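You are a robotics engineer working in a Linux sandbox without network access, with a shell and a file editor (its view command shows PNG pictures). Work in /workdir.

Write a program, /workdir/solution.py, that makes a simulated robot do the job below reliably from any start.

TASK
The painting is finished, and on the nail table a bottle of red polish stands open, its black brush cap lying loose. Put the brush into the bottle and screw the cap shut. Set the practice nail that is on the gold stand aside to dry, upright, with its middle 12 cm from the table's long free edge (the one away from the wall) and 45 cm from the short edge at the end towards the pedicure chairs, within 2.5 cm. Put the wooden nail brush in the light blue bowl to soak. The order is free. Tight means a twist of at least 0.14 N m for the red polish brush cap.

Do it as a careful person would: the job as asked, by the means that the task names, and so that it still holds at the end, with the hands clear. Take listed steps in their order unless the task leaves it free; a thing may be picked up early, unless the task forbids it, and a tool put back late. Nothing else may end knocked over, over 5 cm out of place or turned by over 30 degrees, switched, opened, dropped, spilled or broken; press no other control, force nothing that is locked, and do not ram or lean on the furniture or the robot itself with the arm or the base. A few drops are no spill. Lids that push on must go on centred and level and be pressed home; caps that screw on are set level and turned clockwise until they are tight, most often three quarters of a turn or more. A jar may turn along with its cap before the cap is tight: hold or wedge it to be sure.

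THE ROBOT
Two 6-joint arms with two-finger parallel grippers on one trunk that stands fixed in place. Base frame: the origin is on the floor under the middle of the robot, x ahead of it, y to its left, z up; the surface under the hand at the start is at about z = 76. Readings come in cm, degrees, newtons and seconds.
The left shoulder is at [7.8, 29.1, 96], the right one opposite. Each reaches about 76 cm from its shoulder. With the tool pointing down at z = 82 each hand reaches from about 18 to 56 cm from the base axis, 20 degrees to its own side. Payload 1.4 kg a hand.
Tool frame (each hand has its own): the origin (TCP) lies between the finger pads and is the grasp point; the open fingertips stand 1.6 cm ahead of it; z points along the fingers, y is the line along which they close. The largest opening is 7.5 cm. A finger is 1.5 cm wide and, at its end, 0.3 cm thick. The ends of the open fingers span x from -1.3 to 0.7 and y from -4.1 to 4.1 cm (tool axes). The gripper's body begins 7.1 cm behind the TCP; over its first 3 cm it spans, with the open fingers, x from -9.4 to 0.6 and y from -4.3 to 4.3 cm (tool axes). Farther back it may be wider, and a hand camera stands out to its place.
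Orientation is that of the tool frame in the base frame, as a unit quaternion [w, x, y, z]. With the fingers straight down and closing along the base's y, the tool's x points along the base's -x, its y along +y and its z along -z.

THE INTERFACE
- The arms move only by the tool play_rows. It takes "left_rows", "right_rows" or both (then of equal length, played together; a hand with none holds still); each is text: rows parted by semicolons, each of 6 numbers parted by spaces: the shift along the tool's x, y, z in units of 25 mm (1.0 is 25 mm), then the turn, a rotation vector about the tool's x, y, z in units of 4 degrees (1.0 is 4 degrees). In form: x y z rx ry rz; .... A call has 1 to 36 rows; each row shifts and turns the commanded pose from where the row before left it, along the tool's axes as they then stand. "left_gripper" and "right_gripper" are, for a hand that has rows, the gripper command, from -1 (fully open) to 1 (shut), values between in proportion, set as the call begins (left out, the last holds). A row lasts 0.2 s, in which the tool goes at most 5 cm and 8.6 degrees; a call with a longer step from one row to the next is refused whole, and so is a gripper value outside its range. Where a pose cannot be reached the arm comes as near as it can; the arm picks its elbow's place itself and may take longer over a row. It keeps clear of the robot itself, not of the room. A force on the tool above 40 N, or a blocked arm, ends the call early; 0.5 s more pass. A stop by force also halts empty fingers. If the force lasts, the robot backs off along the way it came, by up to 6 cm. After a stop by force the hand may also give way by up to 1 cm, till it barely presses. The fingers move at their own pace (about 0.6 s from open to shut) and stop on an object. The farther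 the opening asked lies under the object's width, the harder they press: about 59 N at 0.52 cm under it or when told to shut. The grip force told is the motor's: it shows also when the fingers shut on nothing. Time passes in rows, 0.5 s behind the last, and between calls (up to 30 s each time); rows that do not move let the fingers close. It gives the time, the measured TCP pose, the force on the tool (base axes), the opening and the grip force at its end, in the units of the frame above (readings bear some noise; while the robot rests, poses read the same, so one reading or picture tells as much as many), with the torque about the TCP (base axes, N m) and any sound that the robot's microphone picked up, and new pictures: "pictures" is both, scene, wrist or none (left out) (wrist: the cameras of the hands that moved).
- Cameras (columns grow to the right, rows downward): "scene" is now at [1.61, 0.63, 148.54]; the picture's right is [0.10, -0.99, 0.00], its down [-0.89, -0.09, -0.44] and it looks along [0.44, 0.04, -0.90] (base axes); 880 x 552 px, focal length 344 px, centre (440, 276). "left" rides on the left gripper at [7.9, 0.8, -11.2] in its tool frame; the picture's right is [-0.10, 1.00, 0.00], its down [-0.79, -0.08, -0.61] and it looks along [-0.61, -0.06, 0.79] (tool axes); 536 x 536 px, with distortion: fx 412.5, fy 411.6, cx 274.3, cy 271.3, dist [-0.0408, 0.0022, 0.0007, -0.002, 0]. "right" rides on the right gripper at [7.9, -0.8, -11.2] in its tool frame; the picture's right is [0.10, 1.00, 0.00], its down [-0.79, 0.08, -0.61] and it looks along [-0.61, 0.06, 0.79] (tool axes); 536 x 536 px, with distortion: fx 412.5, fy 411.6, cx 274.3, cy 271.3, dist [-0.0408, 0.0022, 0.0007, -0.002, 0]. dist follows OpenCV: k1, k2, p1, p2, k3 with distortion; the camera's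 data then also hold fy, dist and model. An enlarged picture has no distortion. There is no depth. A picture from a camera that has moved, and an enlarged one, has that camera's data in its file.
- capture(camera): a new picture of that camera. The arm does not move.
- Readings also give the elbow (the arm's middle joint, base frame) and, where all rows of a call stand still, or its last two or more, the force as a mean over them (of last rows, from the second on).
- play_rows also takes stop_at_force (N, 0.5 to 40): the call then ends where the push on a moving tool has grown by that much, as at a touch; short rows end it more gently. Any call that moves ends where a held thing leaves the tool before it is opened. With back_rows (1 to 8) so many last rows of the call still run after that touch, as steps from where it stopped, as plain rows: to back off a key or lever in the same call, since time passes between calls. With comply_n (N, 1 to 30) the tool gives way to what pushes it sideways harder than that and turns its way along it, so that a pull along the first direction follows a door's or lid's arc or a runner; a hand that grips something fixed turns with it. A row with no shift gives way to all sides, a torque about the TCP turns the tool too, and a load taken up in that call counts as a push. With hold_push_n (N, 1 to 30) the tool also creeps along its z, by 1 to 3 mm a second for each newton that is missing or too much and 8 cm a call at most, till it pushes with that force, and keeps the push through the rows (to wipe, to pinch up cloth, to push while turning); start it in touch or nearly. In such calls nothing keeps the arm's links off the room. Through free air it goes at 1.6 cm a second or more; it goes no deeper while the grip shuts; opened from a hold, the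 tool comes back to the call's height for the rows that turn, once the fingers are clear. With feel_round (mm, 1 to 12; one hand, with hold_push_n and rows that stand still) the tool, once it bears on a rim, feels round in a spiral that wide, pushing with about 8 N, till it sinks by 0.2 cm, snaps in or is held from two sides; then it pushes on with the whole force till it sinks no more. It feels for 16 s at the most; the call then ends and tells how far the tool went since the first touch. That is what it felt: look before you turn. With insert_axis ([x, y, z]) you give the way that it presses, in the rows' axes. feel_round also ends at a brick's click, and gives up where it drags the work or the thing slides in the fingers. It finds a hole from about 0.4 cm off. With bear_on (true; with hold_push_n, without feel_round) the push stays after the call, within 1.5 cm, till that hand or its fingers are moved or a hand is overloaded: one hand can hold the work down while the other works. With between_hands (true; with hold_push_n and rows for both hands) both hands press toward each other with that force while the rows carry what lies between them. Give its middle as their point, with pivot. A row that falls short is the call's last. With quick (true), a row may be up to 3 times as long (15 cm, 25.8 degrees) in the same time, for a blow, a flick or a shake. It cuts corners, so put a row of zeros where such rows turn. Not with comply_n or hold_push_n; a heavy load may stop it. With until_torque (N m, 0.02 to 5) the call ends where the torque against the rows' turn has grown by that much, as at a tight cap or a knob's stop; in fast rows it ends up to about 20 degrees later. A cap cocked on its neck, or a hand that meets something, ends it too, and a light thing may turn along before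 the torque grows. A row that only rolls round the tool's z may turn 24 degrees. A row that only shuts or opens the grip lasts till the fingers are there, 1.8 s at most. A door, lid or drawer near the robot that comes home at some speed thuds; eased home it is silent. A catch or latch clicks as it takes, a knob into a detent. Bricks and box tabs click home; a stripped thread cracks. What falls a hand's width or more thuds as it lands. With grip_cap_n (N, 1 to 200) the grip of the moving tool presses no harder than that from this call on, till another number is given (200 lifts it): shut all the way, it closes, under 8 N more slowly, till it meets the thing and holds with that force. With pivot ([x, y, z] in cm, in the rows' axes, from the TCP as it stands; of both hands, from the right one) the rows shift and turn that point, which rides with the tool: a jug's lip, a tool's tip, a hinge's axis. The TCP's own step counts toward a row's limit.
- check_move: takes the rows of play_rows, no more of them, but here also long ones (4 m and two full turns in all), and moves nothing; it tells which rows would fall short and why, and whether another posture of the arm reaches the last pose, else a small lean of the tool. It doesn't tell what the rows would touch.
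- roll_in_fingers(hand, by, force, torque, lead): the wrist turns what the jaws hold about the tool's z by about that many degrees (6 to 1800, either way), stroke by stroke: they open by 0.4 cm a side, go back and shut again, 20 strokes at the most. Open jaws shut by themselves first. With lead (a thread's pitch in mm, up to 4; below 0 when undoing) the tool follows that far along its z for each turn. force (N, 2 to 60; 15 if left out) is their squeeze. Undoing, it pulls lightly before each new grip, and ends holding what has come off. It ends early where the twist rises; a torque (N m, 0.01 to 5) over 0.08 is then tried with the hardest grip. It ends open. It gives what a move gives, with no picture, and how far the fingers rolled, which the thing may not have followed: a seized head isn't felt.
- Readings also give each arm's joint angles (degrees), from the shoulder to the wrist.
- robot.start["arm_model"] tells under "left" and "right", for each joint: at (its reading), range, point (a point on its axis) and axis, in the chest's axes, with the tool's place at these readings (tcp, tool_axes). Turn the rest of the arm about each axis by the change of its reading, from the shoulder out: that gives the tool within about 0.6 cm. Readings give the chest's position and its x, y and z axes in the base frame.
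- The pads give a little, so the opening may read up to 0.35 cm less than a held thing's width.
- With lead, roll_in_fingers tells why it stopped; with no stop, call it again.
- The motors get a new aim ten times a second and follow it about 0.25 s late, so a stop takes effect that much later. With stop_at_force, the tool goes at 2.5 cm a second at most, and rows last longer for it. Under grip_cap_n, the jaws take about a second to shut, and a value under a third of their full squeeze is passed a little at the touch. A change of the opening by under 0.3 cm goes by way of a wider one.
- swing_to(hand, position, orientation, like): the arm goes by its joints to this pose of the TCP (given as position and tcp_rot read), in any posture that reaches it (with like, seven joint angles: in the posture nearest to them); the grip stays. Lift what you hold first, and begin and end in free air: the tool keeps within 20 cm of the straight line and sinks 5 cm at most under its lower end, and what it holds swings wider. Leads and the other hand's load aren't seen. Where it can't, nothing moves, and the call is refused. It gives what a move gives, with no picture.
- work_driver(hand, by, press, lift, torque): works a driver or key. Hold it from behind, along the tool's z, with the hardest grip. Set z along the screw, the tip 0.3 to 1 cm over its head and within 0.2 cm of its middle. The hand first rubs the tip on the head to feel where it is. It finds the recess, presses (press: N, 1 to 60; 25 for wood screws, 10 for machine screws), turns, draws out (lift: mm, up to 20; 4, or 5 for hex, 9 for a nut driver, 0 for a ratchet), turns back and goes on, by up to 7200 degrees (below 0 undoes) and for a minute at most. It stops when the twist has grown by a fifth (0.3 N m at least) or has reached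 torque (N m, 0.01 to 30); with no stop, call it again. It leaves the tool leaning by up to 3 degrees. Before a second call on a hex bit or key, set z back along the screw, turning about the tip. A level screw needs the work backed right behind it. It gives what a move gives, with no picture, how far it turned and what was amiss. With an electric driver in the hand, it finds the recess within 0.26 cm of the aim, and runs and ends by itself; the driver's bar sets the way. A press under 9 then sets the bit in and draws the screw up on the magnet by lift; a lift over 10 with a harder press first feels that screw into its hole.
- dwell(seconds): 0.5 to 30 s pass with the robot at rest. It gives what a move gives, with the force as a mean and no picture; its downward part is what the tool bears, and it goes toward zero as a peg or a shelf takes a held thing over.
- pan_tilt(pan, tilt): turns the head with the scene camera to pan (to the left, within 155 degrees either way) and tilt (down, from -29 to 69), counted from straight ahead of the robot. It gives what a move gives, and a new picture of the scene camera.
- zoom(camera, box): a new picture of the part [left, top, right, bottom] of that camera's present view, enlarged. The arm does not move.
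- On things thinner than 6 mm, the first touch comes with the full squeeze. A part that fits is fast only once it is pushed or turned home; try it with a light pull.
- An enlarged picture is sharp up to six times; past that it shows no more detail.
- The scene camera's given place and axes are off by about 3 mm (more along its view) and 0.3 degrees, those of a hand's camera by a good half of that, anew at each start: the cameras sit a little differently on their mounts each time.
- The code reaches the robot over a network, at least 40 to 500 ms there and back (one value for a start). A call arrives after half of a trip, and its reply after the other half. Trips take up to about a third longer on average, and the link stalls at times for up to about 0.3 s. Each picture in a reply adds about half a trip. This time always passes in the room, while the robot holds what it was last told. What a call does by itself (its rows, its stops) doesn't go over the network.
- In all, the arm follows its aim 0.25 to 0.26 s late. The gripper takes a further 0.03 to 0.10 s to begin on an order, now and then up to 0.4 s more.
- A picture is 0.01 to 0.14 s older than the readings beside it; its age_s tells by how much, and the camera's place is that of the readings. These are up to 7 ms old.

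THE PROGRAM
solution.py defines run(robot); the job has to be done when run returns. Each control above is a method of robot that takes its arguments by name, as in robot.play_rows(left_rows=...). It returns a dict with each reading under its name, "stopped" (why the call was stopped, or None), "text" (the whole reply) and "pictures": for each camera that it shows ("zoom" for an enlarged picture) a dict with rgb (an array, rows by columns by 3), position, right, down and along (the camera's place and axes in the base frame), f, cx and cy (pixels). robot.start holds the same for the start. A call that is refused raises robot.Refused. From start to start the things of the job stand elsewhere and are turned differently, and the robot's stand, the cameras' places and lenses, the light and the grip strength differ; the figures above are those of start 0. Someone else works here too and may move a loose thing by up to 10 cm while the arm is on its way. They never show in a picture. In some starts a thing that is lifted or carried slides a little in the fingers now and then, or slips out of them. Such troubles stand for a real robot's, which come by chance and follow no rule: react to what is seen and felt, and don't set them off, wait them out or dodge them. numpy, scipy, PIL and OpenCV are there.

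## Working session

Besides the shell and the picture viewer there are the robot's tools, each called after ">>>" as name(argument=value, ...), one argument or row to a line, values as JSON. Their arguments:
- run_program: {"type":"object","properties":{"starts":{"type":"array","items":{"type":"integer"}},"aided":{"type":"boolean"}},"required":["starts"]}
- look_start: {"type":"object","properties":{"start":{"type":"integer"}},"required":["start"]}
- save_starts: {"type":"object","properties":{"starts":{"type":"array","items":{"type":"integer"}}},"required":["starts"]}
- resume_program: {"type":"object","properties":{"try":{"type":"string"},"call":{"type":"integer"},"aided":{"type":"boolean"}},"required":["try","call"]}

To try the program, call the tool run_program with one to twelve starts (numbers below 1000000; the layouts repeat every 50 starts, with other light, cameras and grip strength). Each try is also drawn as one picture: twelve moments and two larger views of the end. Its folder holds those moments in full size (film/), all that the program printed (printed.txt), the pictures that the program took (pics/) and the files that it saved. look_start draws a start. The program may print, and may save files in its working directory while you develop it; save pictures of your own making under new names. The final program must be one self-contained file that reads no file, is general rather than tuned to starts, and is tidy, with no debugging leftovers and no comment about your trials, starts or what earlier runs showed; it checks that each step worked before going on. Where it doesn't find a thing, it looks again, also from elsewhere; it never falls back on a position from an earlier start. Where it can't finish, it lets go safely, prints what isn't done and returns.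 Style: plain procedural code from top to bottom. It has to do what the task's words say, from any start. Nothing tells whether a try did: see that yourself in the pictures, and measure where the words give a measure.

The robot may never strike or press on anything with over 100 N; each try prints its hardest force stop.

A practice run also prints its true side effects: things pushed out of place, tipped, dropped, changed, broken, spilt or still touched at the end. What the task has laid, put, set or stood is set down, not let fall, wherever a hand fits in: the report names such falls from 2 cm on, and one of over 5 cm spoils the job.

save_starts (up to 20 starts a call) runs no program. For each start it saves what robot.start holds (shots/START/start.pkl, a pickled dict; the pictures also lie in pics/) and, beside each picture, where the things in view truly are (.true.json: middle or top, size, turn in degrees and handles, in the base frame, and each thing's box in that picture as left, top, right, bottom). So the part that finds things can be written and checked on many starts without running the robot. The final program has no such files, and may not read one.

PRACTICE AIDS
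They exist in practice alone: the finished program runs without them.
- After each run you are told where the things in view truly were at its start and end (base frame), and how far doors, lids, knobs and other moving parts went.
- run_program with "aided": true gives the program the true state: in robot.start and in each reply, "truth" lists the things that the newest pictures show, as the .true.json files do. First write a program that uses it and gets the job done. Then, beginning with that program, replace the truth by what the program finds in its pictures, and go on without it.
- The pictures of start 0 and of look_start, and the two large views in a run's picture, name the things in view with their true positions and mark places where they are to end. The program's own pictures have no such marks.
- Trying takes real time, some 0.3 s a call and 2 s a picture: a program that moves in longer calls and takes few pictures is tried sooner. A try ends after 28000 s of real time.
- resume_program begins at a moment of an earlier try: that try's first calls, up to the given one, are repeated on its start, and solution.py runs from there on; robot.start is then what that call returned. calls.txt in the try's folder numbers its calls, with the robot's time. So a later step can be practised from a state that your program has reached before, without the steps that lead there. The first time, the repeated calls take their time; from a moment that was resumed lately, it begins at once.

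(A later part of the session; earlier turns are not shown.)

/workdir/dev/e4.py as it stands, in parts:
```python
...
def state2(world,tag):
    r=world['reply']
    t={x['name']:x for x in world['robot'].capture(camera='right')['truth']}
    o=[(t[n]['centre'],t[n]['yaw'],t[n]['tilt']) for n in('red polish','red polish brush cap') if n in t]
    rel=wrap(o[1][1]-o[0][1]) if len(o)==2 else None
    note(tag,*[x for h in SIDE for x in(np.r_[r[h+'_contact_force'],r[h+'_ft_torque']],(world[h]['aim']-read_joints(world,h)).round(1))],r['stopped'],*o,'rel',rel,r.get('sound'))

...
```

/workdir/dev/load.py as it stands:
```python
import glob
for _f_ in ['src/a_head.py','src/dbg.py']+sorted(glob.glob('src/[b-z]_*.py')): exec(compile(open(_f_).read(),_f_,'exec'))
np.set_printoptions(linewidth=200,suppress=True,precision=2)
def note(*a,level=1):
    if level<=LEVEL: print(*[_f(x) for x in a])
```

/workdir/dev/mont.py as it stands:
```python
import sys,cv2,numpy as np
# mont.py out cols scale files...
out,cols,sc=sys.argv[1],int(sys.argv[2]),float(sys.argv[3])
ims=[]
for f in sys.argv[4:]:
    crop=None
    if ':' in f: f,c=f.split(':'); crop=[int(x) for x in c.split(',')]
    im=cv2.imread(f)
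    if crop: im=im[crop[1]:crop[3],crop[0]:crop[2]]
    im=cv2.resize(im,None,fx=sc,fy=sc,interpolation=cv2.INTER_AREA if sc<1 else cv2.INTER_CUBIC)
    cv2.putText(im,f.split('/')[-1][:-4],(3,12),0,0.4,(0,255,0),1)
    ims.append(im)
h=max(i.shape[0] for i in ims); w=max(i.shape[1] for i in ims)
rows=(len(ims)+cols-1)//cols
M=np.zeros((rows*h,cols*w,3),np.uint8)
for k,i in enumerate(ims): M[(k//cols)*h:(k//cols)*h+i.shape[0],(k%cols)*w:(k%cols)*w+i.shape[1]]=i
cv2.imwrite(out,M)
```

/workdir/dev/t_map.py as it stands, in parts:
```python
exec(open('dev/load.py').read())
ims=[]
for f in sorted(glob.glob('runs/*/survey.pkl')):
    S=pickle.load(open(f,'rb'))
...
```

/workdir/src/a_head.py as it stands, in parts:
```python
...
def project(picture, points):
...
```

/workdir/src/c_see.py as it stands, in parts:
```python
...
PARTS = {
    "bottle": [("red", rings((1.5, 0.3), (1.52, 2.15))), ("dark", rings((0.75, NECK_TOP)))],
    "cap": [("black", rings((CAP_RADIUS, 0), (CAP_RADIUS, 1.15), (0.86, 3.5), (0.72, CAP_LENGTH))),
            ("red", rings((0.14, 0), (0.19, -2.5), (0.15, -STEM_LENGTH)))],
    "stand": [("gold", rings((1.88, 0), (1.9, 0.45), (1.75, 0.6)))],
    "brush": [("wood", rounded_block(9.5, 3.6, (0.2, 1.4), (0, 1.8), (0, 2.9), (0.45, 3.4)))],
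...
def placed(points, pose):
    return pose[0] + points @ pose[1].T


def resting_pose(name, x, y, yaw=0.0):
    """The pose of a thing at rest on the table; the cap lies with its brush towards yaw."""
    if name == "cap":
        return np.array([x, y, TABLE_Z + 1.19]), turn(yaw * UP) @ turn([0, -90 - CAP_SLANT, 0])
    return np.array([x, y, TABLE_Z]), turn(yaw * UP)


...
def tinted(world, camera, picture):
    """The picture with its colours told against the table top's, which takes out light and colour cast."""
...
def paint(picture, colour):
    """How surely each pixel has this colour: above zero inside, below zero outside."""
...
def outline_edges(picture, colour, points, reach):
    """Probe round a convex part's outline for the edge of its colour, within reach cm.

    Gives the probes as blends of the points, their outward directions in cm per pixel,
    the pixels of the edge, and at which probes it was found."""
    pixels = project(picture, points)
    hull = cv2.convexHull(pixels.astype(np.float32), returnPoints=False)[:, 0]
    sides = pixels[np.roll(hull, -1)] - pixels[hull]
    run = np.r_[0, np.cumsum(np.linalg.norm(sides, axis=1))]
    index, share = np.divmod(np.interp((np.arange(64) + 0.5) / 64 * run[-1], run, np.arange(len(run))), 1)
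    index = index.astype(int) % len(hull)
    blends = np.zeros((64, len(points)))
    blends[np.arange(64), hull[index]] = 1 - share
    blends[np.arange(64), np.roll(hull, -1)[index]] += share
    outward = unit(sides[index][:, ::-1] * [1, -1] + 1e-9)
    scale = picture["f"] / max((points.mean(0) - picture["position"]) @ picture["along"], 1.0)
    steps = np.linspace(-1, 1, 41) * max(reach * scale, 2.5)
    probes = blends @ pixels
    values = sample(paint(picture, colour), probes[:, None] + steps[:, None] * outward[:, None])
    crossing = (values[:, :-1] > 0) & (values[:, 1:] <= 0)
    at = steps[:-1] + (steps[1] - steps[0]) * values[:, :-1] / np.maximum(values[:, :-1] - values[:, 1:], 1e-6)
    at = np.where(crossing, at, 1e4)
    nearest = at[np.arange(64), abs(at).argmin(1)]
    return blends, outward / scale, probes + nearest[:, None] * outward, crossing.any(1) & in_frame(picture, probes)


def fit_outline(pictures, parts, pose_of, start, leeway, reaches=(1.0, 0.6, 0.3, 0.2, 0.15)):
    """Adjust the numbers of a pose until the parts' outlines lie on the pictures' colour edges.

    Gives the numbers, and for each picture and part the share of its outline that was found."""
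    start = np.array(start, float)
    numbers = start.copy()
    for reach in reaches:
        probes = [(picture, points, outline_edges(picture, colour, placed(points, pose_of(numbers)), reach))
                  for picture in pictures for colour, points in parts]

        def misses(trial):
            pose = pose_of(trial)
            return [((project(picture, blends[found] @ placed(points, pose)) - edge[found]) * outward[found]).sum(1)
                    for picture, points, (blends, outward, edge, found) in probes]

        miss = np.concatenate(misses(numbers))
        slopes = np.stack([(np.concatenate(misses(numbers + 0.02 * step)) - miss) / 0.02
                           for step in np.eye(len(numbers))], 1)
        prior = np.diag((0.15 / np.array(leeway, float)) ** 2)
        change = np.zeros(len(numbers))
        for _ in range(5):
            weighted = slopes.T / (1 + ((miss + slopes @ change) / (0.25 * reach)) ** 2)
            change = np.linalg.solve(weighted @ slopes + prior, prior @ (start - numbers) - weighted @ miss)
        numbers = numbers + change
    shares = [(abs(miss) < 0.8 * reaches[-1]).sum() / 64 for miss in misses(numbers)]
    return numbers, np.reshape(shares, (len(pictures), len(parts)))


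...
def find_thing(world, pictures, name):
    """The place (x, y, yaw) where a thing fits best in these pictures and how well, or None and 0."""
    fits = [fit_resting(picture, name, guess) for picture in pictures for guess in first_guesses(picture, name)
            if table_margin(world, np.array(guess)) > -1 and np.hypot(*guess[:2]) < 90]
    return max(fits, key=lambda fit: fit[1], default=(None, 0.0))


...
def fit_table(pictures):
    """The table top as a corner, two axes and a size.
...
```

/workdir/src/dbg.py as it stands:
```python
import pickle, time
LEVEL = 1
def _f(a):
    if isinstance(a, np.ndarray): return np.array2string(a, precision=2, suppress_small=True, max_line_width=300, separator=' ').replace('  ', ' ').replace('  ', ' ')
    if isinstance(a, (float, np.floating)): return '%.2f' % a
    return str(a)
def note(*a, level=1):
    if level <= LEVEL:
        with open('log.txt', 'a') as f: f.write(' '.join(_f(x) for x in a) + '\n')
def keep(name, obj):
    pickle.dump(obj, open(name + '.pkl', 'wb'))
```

View /workdir/start0/pics/000_scene.png

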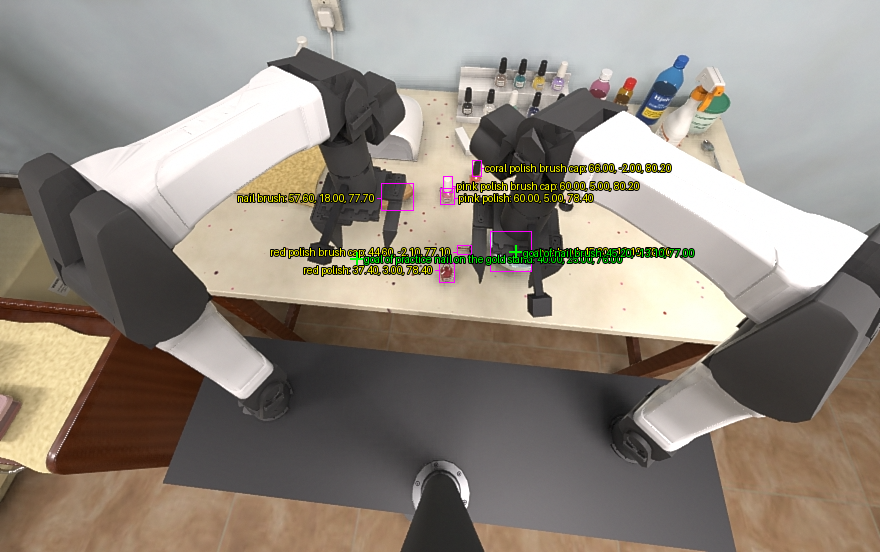

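```bash
cd /workdir && ls runs/013_start28 runs/013_start28/pics runs/010_start20/pics runs/010_start33/pics | head -100; cat runs/013_start28/log.txt | cut -c1-250 | head -50
```

```text
runs/010_start20/pics:
000_left.json
000_left.png
000_right.json
000_right.png
000_scene.json
000_scene.png
003_scene.json
003_scene.png
006_scene.json
006_scene.png
007_scene.json
007_scene.png
008_scene.json
008_scene.png
009_zoom.json
009_zoom.png
010_zoom.json
010_zoom.png
011_zoom.json
011_zoom.png
012_zoom.json
012_zoom.png
013_zoom.json
013_zoom.png
014_zoom.json
014_zoom.png
015_zoom.json
015_zoom.png

runs/010_start33/pics:
000_left.json
000_left.png
000_right.json
000_right.png
000_scene.json
000_scene.png
003_scene.json
003_scene.png
004_scene.json
004_scene.png
005_scene.json
005_scene.png
006_scene.json
006_scene.png
007_zoom.json
007_zoom.png
008_zoom.json
008_zoom.png
009_zoom.json
009_zoom.png
010_zoom.json
010_zoom.png
011_zoom.json
011_zoom.png
012_zoom.json
012_zoom.png
013_zoom.json
013_zoom.png

runs/013_start28:
calls.txt
film
film.png
log.txt
pics
printed.txt
solution.py
w.pkl

runs/013_start28/pics:
000_left.json
000_left.png
000_right.json
000_right.png
000_scene.json
000_scene.png
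003_scene.json
003_scene.png
004_zoom.json
004_zoom.png
005_zoom.json
005_zoom.png
006_zoom.json
006_zoom.png
007_zoom.json
007_zoom.png
008_zoom.json
008_zoom.png
009_zoom.json
009_zoom.png
011_right.json
011_right.png
023_right.json
023_right.png
025_right.json
025_right.png
026_zoom.json
026_zoom.png
028_right.json
spots 94
cap [ 40.39 -15.03 88.91] 0.95 [ 40.4 -15.03 77. ]
bottle [34.02 -6.48 -4.02] 0.31 [34.04 -6.48 77. ]
look right 11 11 74.24 [ 0.37 -0.5 0.74 1.3 -0.42 -1.44] [ 0.37 -0.5 0.74 1.3 -0.42 -1.44]
  settle [ 0.54 -0.66 13. ] [-1.93 0.95 0.48]
   drive right [ 1. 1. 1. -1. 1. -1.] [ 0.02 0.04 -0.5 0.22 0.18 -0.07] [0. 0. 0. 0. 0. 0.] [0.13 0.55 0.45 0.28 0.28 0.25]
  settle [-0.23 0.03 -0.04] [0.2 0.25 0.15]
   drive right [ 1. 1. -1. 1. 1. -1.] [ 0.02 -0.26 0.4 -0.27 0.18 0.13] [ 0.01 0.02 -0.3 0.13 0.11 -0.04] [0.14 0.56 0.3 0.21 0.33 0.27]
  settle [0.09 0.02 0. ] [ 0.2 0.15 -0.1 ]
down p [ 40.48 -16.8 78.01] z [ 0.01 0.57 -0.82] F [ 0. -0.3 2.2] T [ 0.06 0.07 -0.03] w 4.50 0.00 j6 91.00 None | ["right joints allow a turn about the tool's z of: [20.0, -220.0]"]
held [0.99 0. 1.69] [-0.87 -0. -0.49]
shut p [ 40.39 -16.78 77.95] z [ 0.01 0.57 -0.82] F [-1.1 -1.1 2.4] T [-0.09 -0.03 0.01] w 2.08 25.60 j6 91.10 None | ["right joints allow a turn about the tool's z of: [20.0, -220.0]"]
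   drive right [ 0.1 -1. -1. 1. -1. 0.63] [-0.08 -0.03 -0.14 0.14 -0.22 -0.07] [ 0.02 -0.13 -0.06 -0.03 0.22 0.04] [0.14 0.48 0.18 0.13 0.39 0.23]
up p [ 40.27 -16.79 89.74] z [ 0.01 0.57 -0.82] F [ 0.4 -0.4 -2.4] T [-0.06 -0.07 0.05] w 2.08 25.80 j6 91.20 None | ["right joints allow a turn about the tool's z of: [20.0, -220.0]"]
lean 60.35
   drive right [ 1. -1. 1. -1. -1. -1.] [-0.04 0.13 0.46 -0.61 0.07 -0.01] [-0.03 -0.15 -0.14 0.06 0.08 -0. ] [0.14 0.49 0.22 0.17 0.45 0.22]
look right 5 5 29.28 [-0.29 -0.25 -0.36 -0.48 -0.05 0.15] [-0.22 -0.57 0.23 1.29 0.46 0.12]
  settle [-0.29 -0.16 2.87] [-0.32 0.44 -0.29]
   drive right [ 1. 1. 1. -1. -0.44 1. ] [ 0.02 0.31 -0.15 -0. 0.06 -0.01] [-0.05 -0.07 0.13 -0.31 0.12 -0.01] [0.13 0.45 0.36 0.36 0.43 0.22]
  settle [-0.06 -0.02 0.12] [-0.02 -0.12 -0.1 ]
dz 5.6 p [33.63 -7.42 88.26] z [ 0.3 0.82 -0.49] F [ 1. -1.2 4. ] T [-0.07 0.07 0.02] w 2.07 25.10 j6 -26.10 None | ["right joints allow a turn about the tool's z of: [150.0, -90.0]"]
look right 7 7 53.85 [-0.06 0.07 0.05 -0.02 -0.16 0.07] [-0.28 -0.51 0.28 1.27 0.29 0.2 ]
   truth cap {'centre': [33.7, -6.5, 86.5], 'yaw': 149.0, 'tilt': 8, 'foot_top_z': [82.9, 90.0]}
   truth bottle {'centre': [33.9, -6.3, 78.4], 'yaw': 85.0, 'tilt': 0, 'foot_top_z': [76.0, 80.9]}
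  settle [-0.12 0.05 2.16] [-0. -0.15 -0.28]
   drive right [-0.86 1. 1. -1. -1. 0.57] [ 0.01 -0.04 -0.18 0.27 -0.11 -0.04] [-0.04 0.11 0.04 -0.31 0.16 -0.01] [0.13 0.55 0.32 0.36 0.43 0.22]
  settle [-0.01 -0.06 -0.04] [0.24 0.04 0.05]
dz 3.6 p [33.68 -7.46 86.1 ] z [ 0.3 0.81 -0.5 ] F [-0.4 0.3 2. ] T [-0.02 0.05 -0.06] w 2.07 25.00 j6 -26.10 None | ["right joints allow a turn about the tool's z of: [150.0, -90.0]"]
look right 9 8 61.70 [-0.04 0.04 -0.08 0.01 0.04 0.11] [-0.31 -0.48 0.23 1.3 0.32 0.29]
   truth cap {'centre': [33.7, -6.6, 84.3], 'yaw': 149.0, 'tilt': 8, 'foot_top_z': [80.8, 87.8]}
   truth bottle {'centre': [33.9, -6.3, 78.4], 'yaw': 85.0, 'tilt': 0, 'foot_top_z': [76.0, 80.9]}
  settle [-0.05 -0.02 1.48] [0.12 0.04 0.02]
   drive right [-1. 1. 1. -1. -1. 0.26] [-0.03 0.7 0.67 0.7 0.45 -0.13] [-0.03 0.09 -0.06 -0.15 0.09 -0.04] [0.13 0.53 0.26 0.28 0.46 0.21]
  settle [1.22 0.74 1.67] [ 1.03 -3.56 -2.75]
   drive right [-0.72 1. 1. 1. 1. -0.92] [0.1 0.52 0.59 0.7 0.36 0.36] [-0.05 0.51 0.34 0.27 0.36 -0.12] [0.14 0.74 0.47 0.07 0.32 0.2 ]
  settle [1.34 0.68 1.6 ] [ 1.37 -3.6 -3.31]
   drive right [0.29 1. 1. 1. 1. 1. ] [-0.2 0.32 -0.01 0.7 0.26 -0.04] [0.01 0.82 0.69 0.69 0.58 0.1 ] [0.12 0.9 0.64 0.28 0.43 0.1 ]
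  settle [1.17 0.77 1.5 ] [ 1.49 -3.88 -3.17]
   drive right [-1. 1. 0.76 1. 1. 0.31] [ 0.11 0.13 -0.11 0.7 0.36 -0.04] [-0.11 1.02 0.69 1.11 0.73 0.08] [0.1 1. 0.64 0.49 0.51 0.09]
  settle [1.29 0.66 1.44] [ 1.52 -4.01 -3.26]
   drive right [ 0.12 1. -0.28 1. 1. -0.12] [ 0.01 -0.7 -0.1 0.07 -0.44 0.16] [-0.05 1.09 0.62 1.5 0.95 0.05] [0.07 1.04 0.61 0.56 0.56 0.09]
dz 2.0 p [33.58 -7.6 83.86] z [ 0.3 0.81 -0.51] F [ 0.1 -0.5 3.2] T [ 0.1 -0.09 0.07] w 2.07 25.20 j6 -26.30 None | ["right joints allow a turn about the tool's z of: [150.0, -90.0]"]
look right 3 3 21.37 [ 0.11 -0.06 0.05 0. -0.03 -0. ] [-0.17 -0.56 0.31 1.33 0.31 0.2 ]
   truth cap {'centre': [33.2, -7.2, 81.6], 'yaw': 148.0, 'tilt': 11, 'foot_top_z': [78.0, 85.1]}
   truth bottle {'centre': [33.5, -6.9, 78.7], 'yaw': 89.0, 'tilt': 15, 'foot_top_z': [75.7, 81.7]}
  settle [-0. -0.26 1.06] [0.11 0.94 0.49]
   drive right [ 1. 1. 1. -1. -1. 1.] [-0.04 -0.37 -0.67 0.15 -0.16 -0.15] [-0.04 0.67 0.56 1.5 0.68 0.15] [0.07 0.83 0.62 0.56 0.43 0.08]
  settle [-0.43 -0.24 -0.47] [-0.12 0.68 0.65]
   drive right [ 0.54 -1. -1. 0.64 -1. -0.7 ] [ 0.05 -0.17 0.02 -0.7 -0.17 -0.07] [-0.06 0.45 0.16 1.5 0.58 0.05] [0.06 0.72 0.42 0.51 0.48 0.05]
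  settle [-0.31 -0.25 -0.39] [-0.28 1.06 1.1 ]
```

```bash
cd /workdir && ls runs/013_start28/pics | grep png | tr '\n' ' '; python3 dev/mont.py pics/a.png 2 0.8 runs/010_start33/pics/006_scene.png runs/010_start20/pics/008_scene.png; P=runs/013_start28/pics; python3 dev/mont.py pics/b.png 3 0.8 $P/011_right.png $P/023_right.png $P/028_right.png $(ls $P/*_right.png | tail -3)
```

```text
000_left.png 000_right.png 000_scene.png 003_scene.png 004_zoom.png 005_zoom.png 006_zoom.png 007_zoom.png 008_zoom.png 009_zoom.png 011_right.png 023_right.png 025_right.png 026_zoom.png 028_right.png 029_zoom.png 036_right.png 037_zoom.png 044_right.png 045_zoom.png 048_right.png 049_zoom.png 051_right.png 052_zoom.png 054_zoom.png 057_right.png 060_right.png 061_zoom.png 
```

View /workdir/pics/a.png

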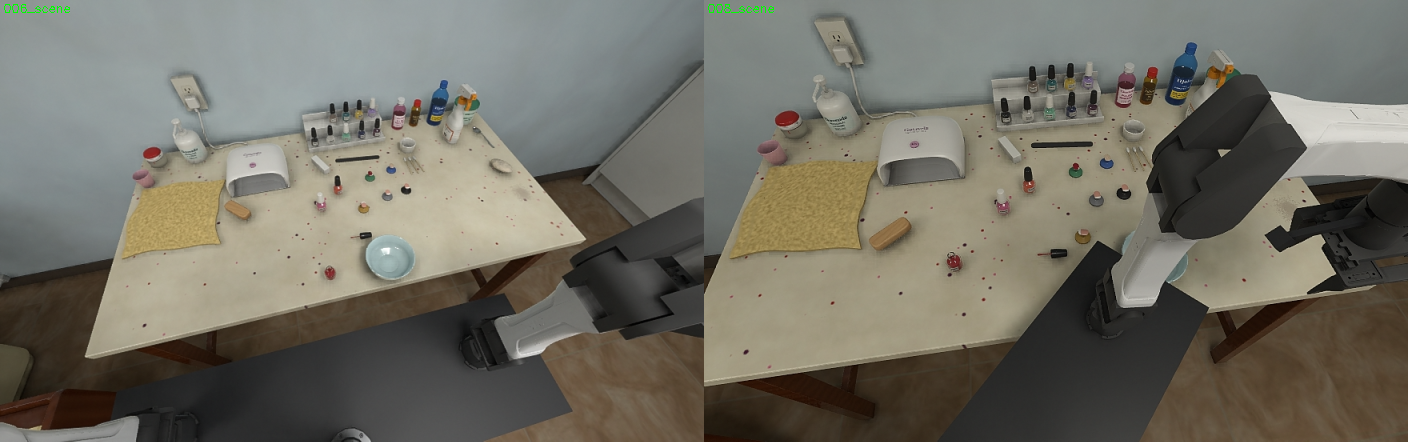

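View /workdir/pics/b.png

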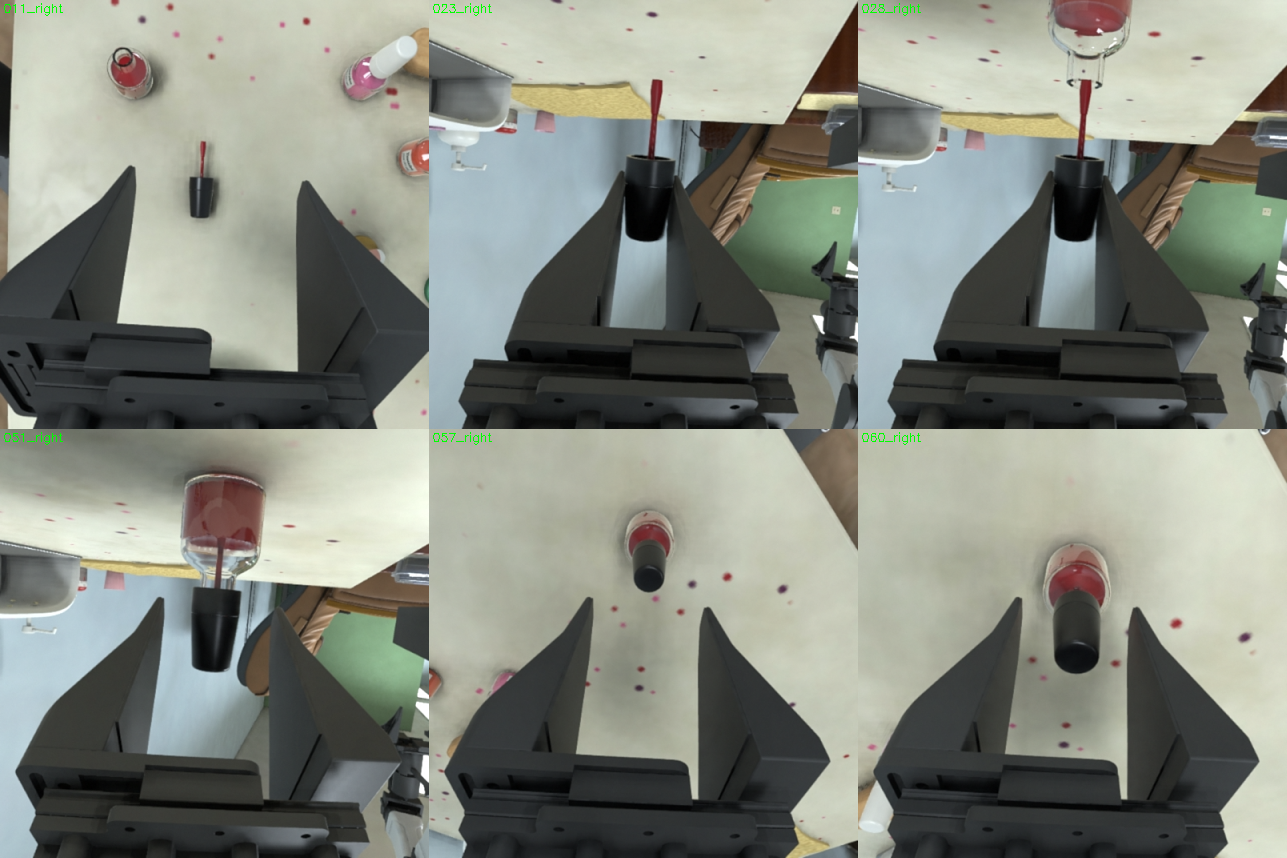

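```bash
cd /workdir && python3 -c "import scipy,numpy,cv2;print(scipy.__version__,numpy.__version__,cv2.__version__)"; cat > /tmp/t.py <<'E'
exec(open('dev/load.py').read())
ims=[]
for f in sorted(glob.glob('runs/*/survey.pkl')):
    S=pickle.load(open(f,'rb'))
    w={'tints':{},'table':None}
    wide=[tinted(w,'scene',r['pictures']['scene']) for r in [S['first'],S['work']]+S['wide']]
    w['table']=fit_table(wide)
    z=tinted(w,'scene',S['close']['red polish']['pictures']['zoom'])
    pl,sc=find_thing(w,[z],'bottle')
    c=project(z,[*pl[:2],78.2]); s=z['f']/np.linalg.norm(np.r_[pl[:2],78]-z['position']); k=40/s
    M=np.array([[k,0,100-k*c[0]],[0,k,130-k*c[1]]])
    im=cv2.warpAffine(z['rgb'][...,::-1].copy(),M,(200,260),flags=cv2.INTER_CUBIC); im2=im.copy()
    m=cv2.warpAffine(paint(z,'red'),M,(200,260))>0; im2[m]=(im2[m]*.5+[0,100,100])
    for col,pts in PARTS['bottle']:
        px=project(z,placed(pts,resting_pose('bottle',*pl)))*k+M[:,2]
        cv2.polylines(im2,[cv2.convexHull(px.astype(np.int32))],True,(0,255,0))
    cv2.putText(im,f.split('/')[1][9:]+' %.2f'%sc,(3,12),0,.4,(0,0,0)); ims.append(np.hstack([im,im2]))
ims.append(ims[0]*0)
cv2.imwrite('pics/a.png',np.vstack([np.hstack(ims[i:i+4]) for i in range(0,16,4)]))
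E
python3 /tmp/t.py; python3 dev/mont.py pics/b.png 2 0.9 runs/010_start13/pics/006_scene.png runs/013_start28/pics/054_zoom.png
```

```text
1.16.1 2.3.5 4.12.0
```

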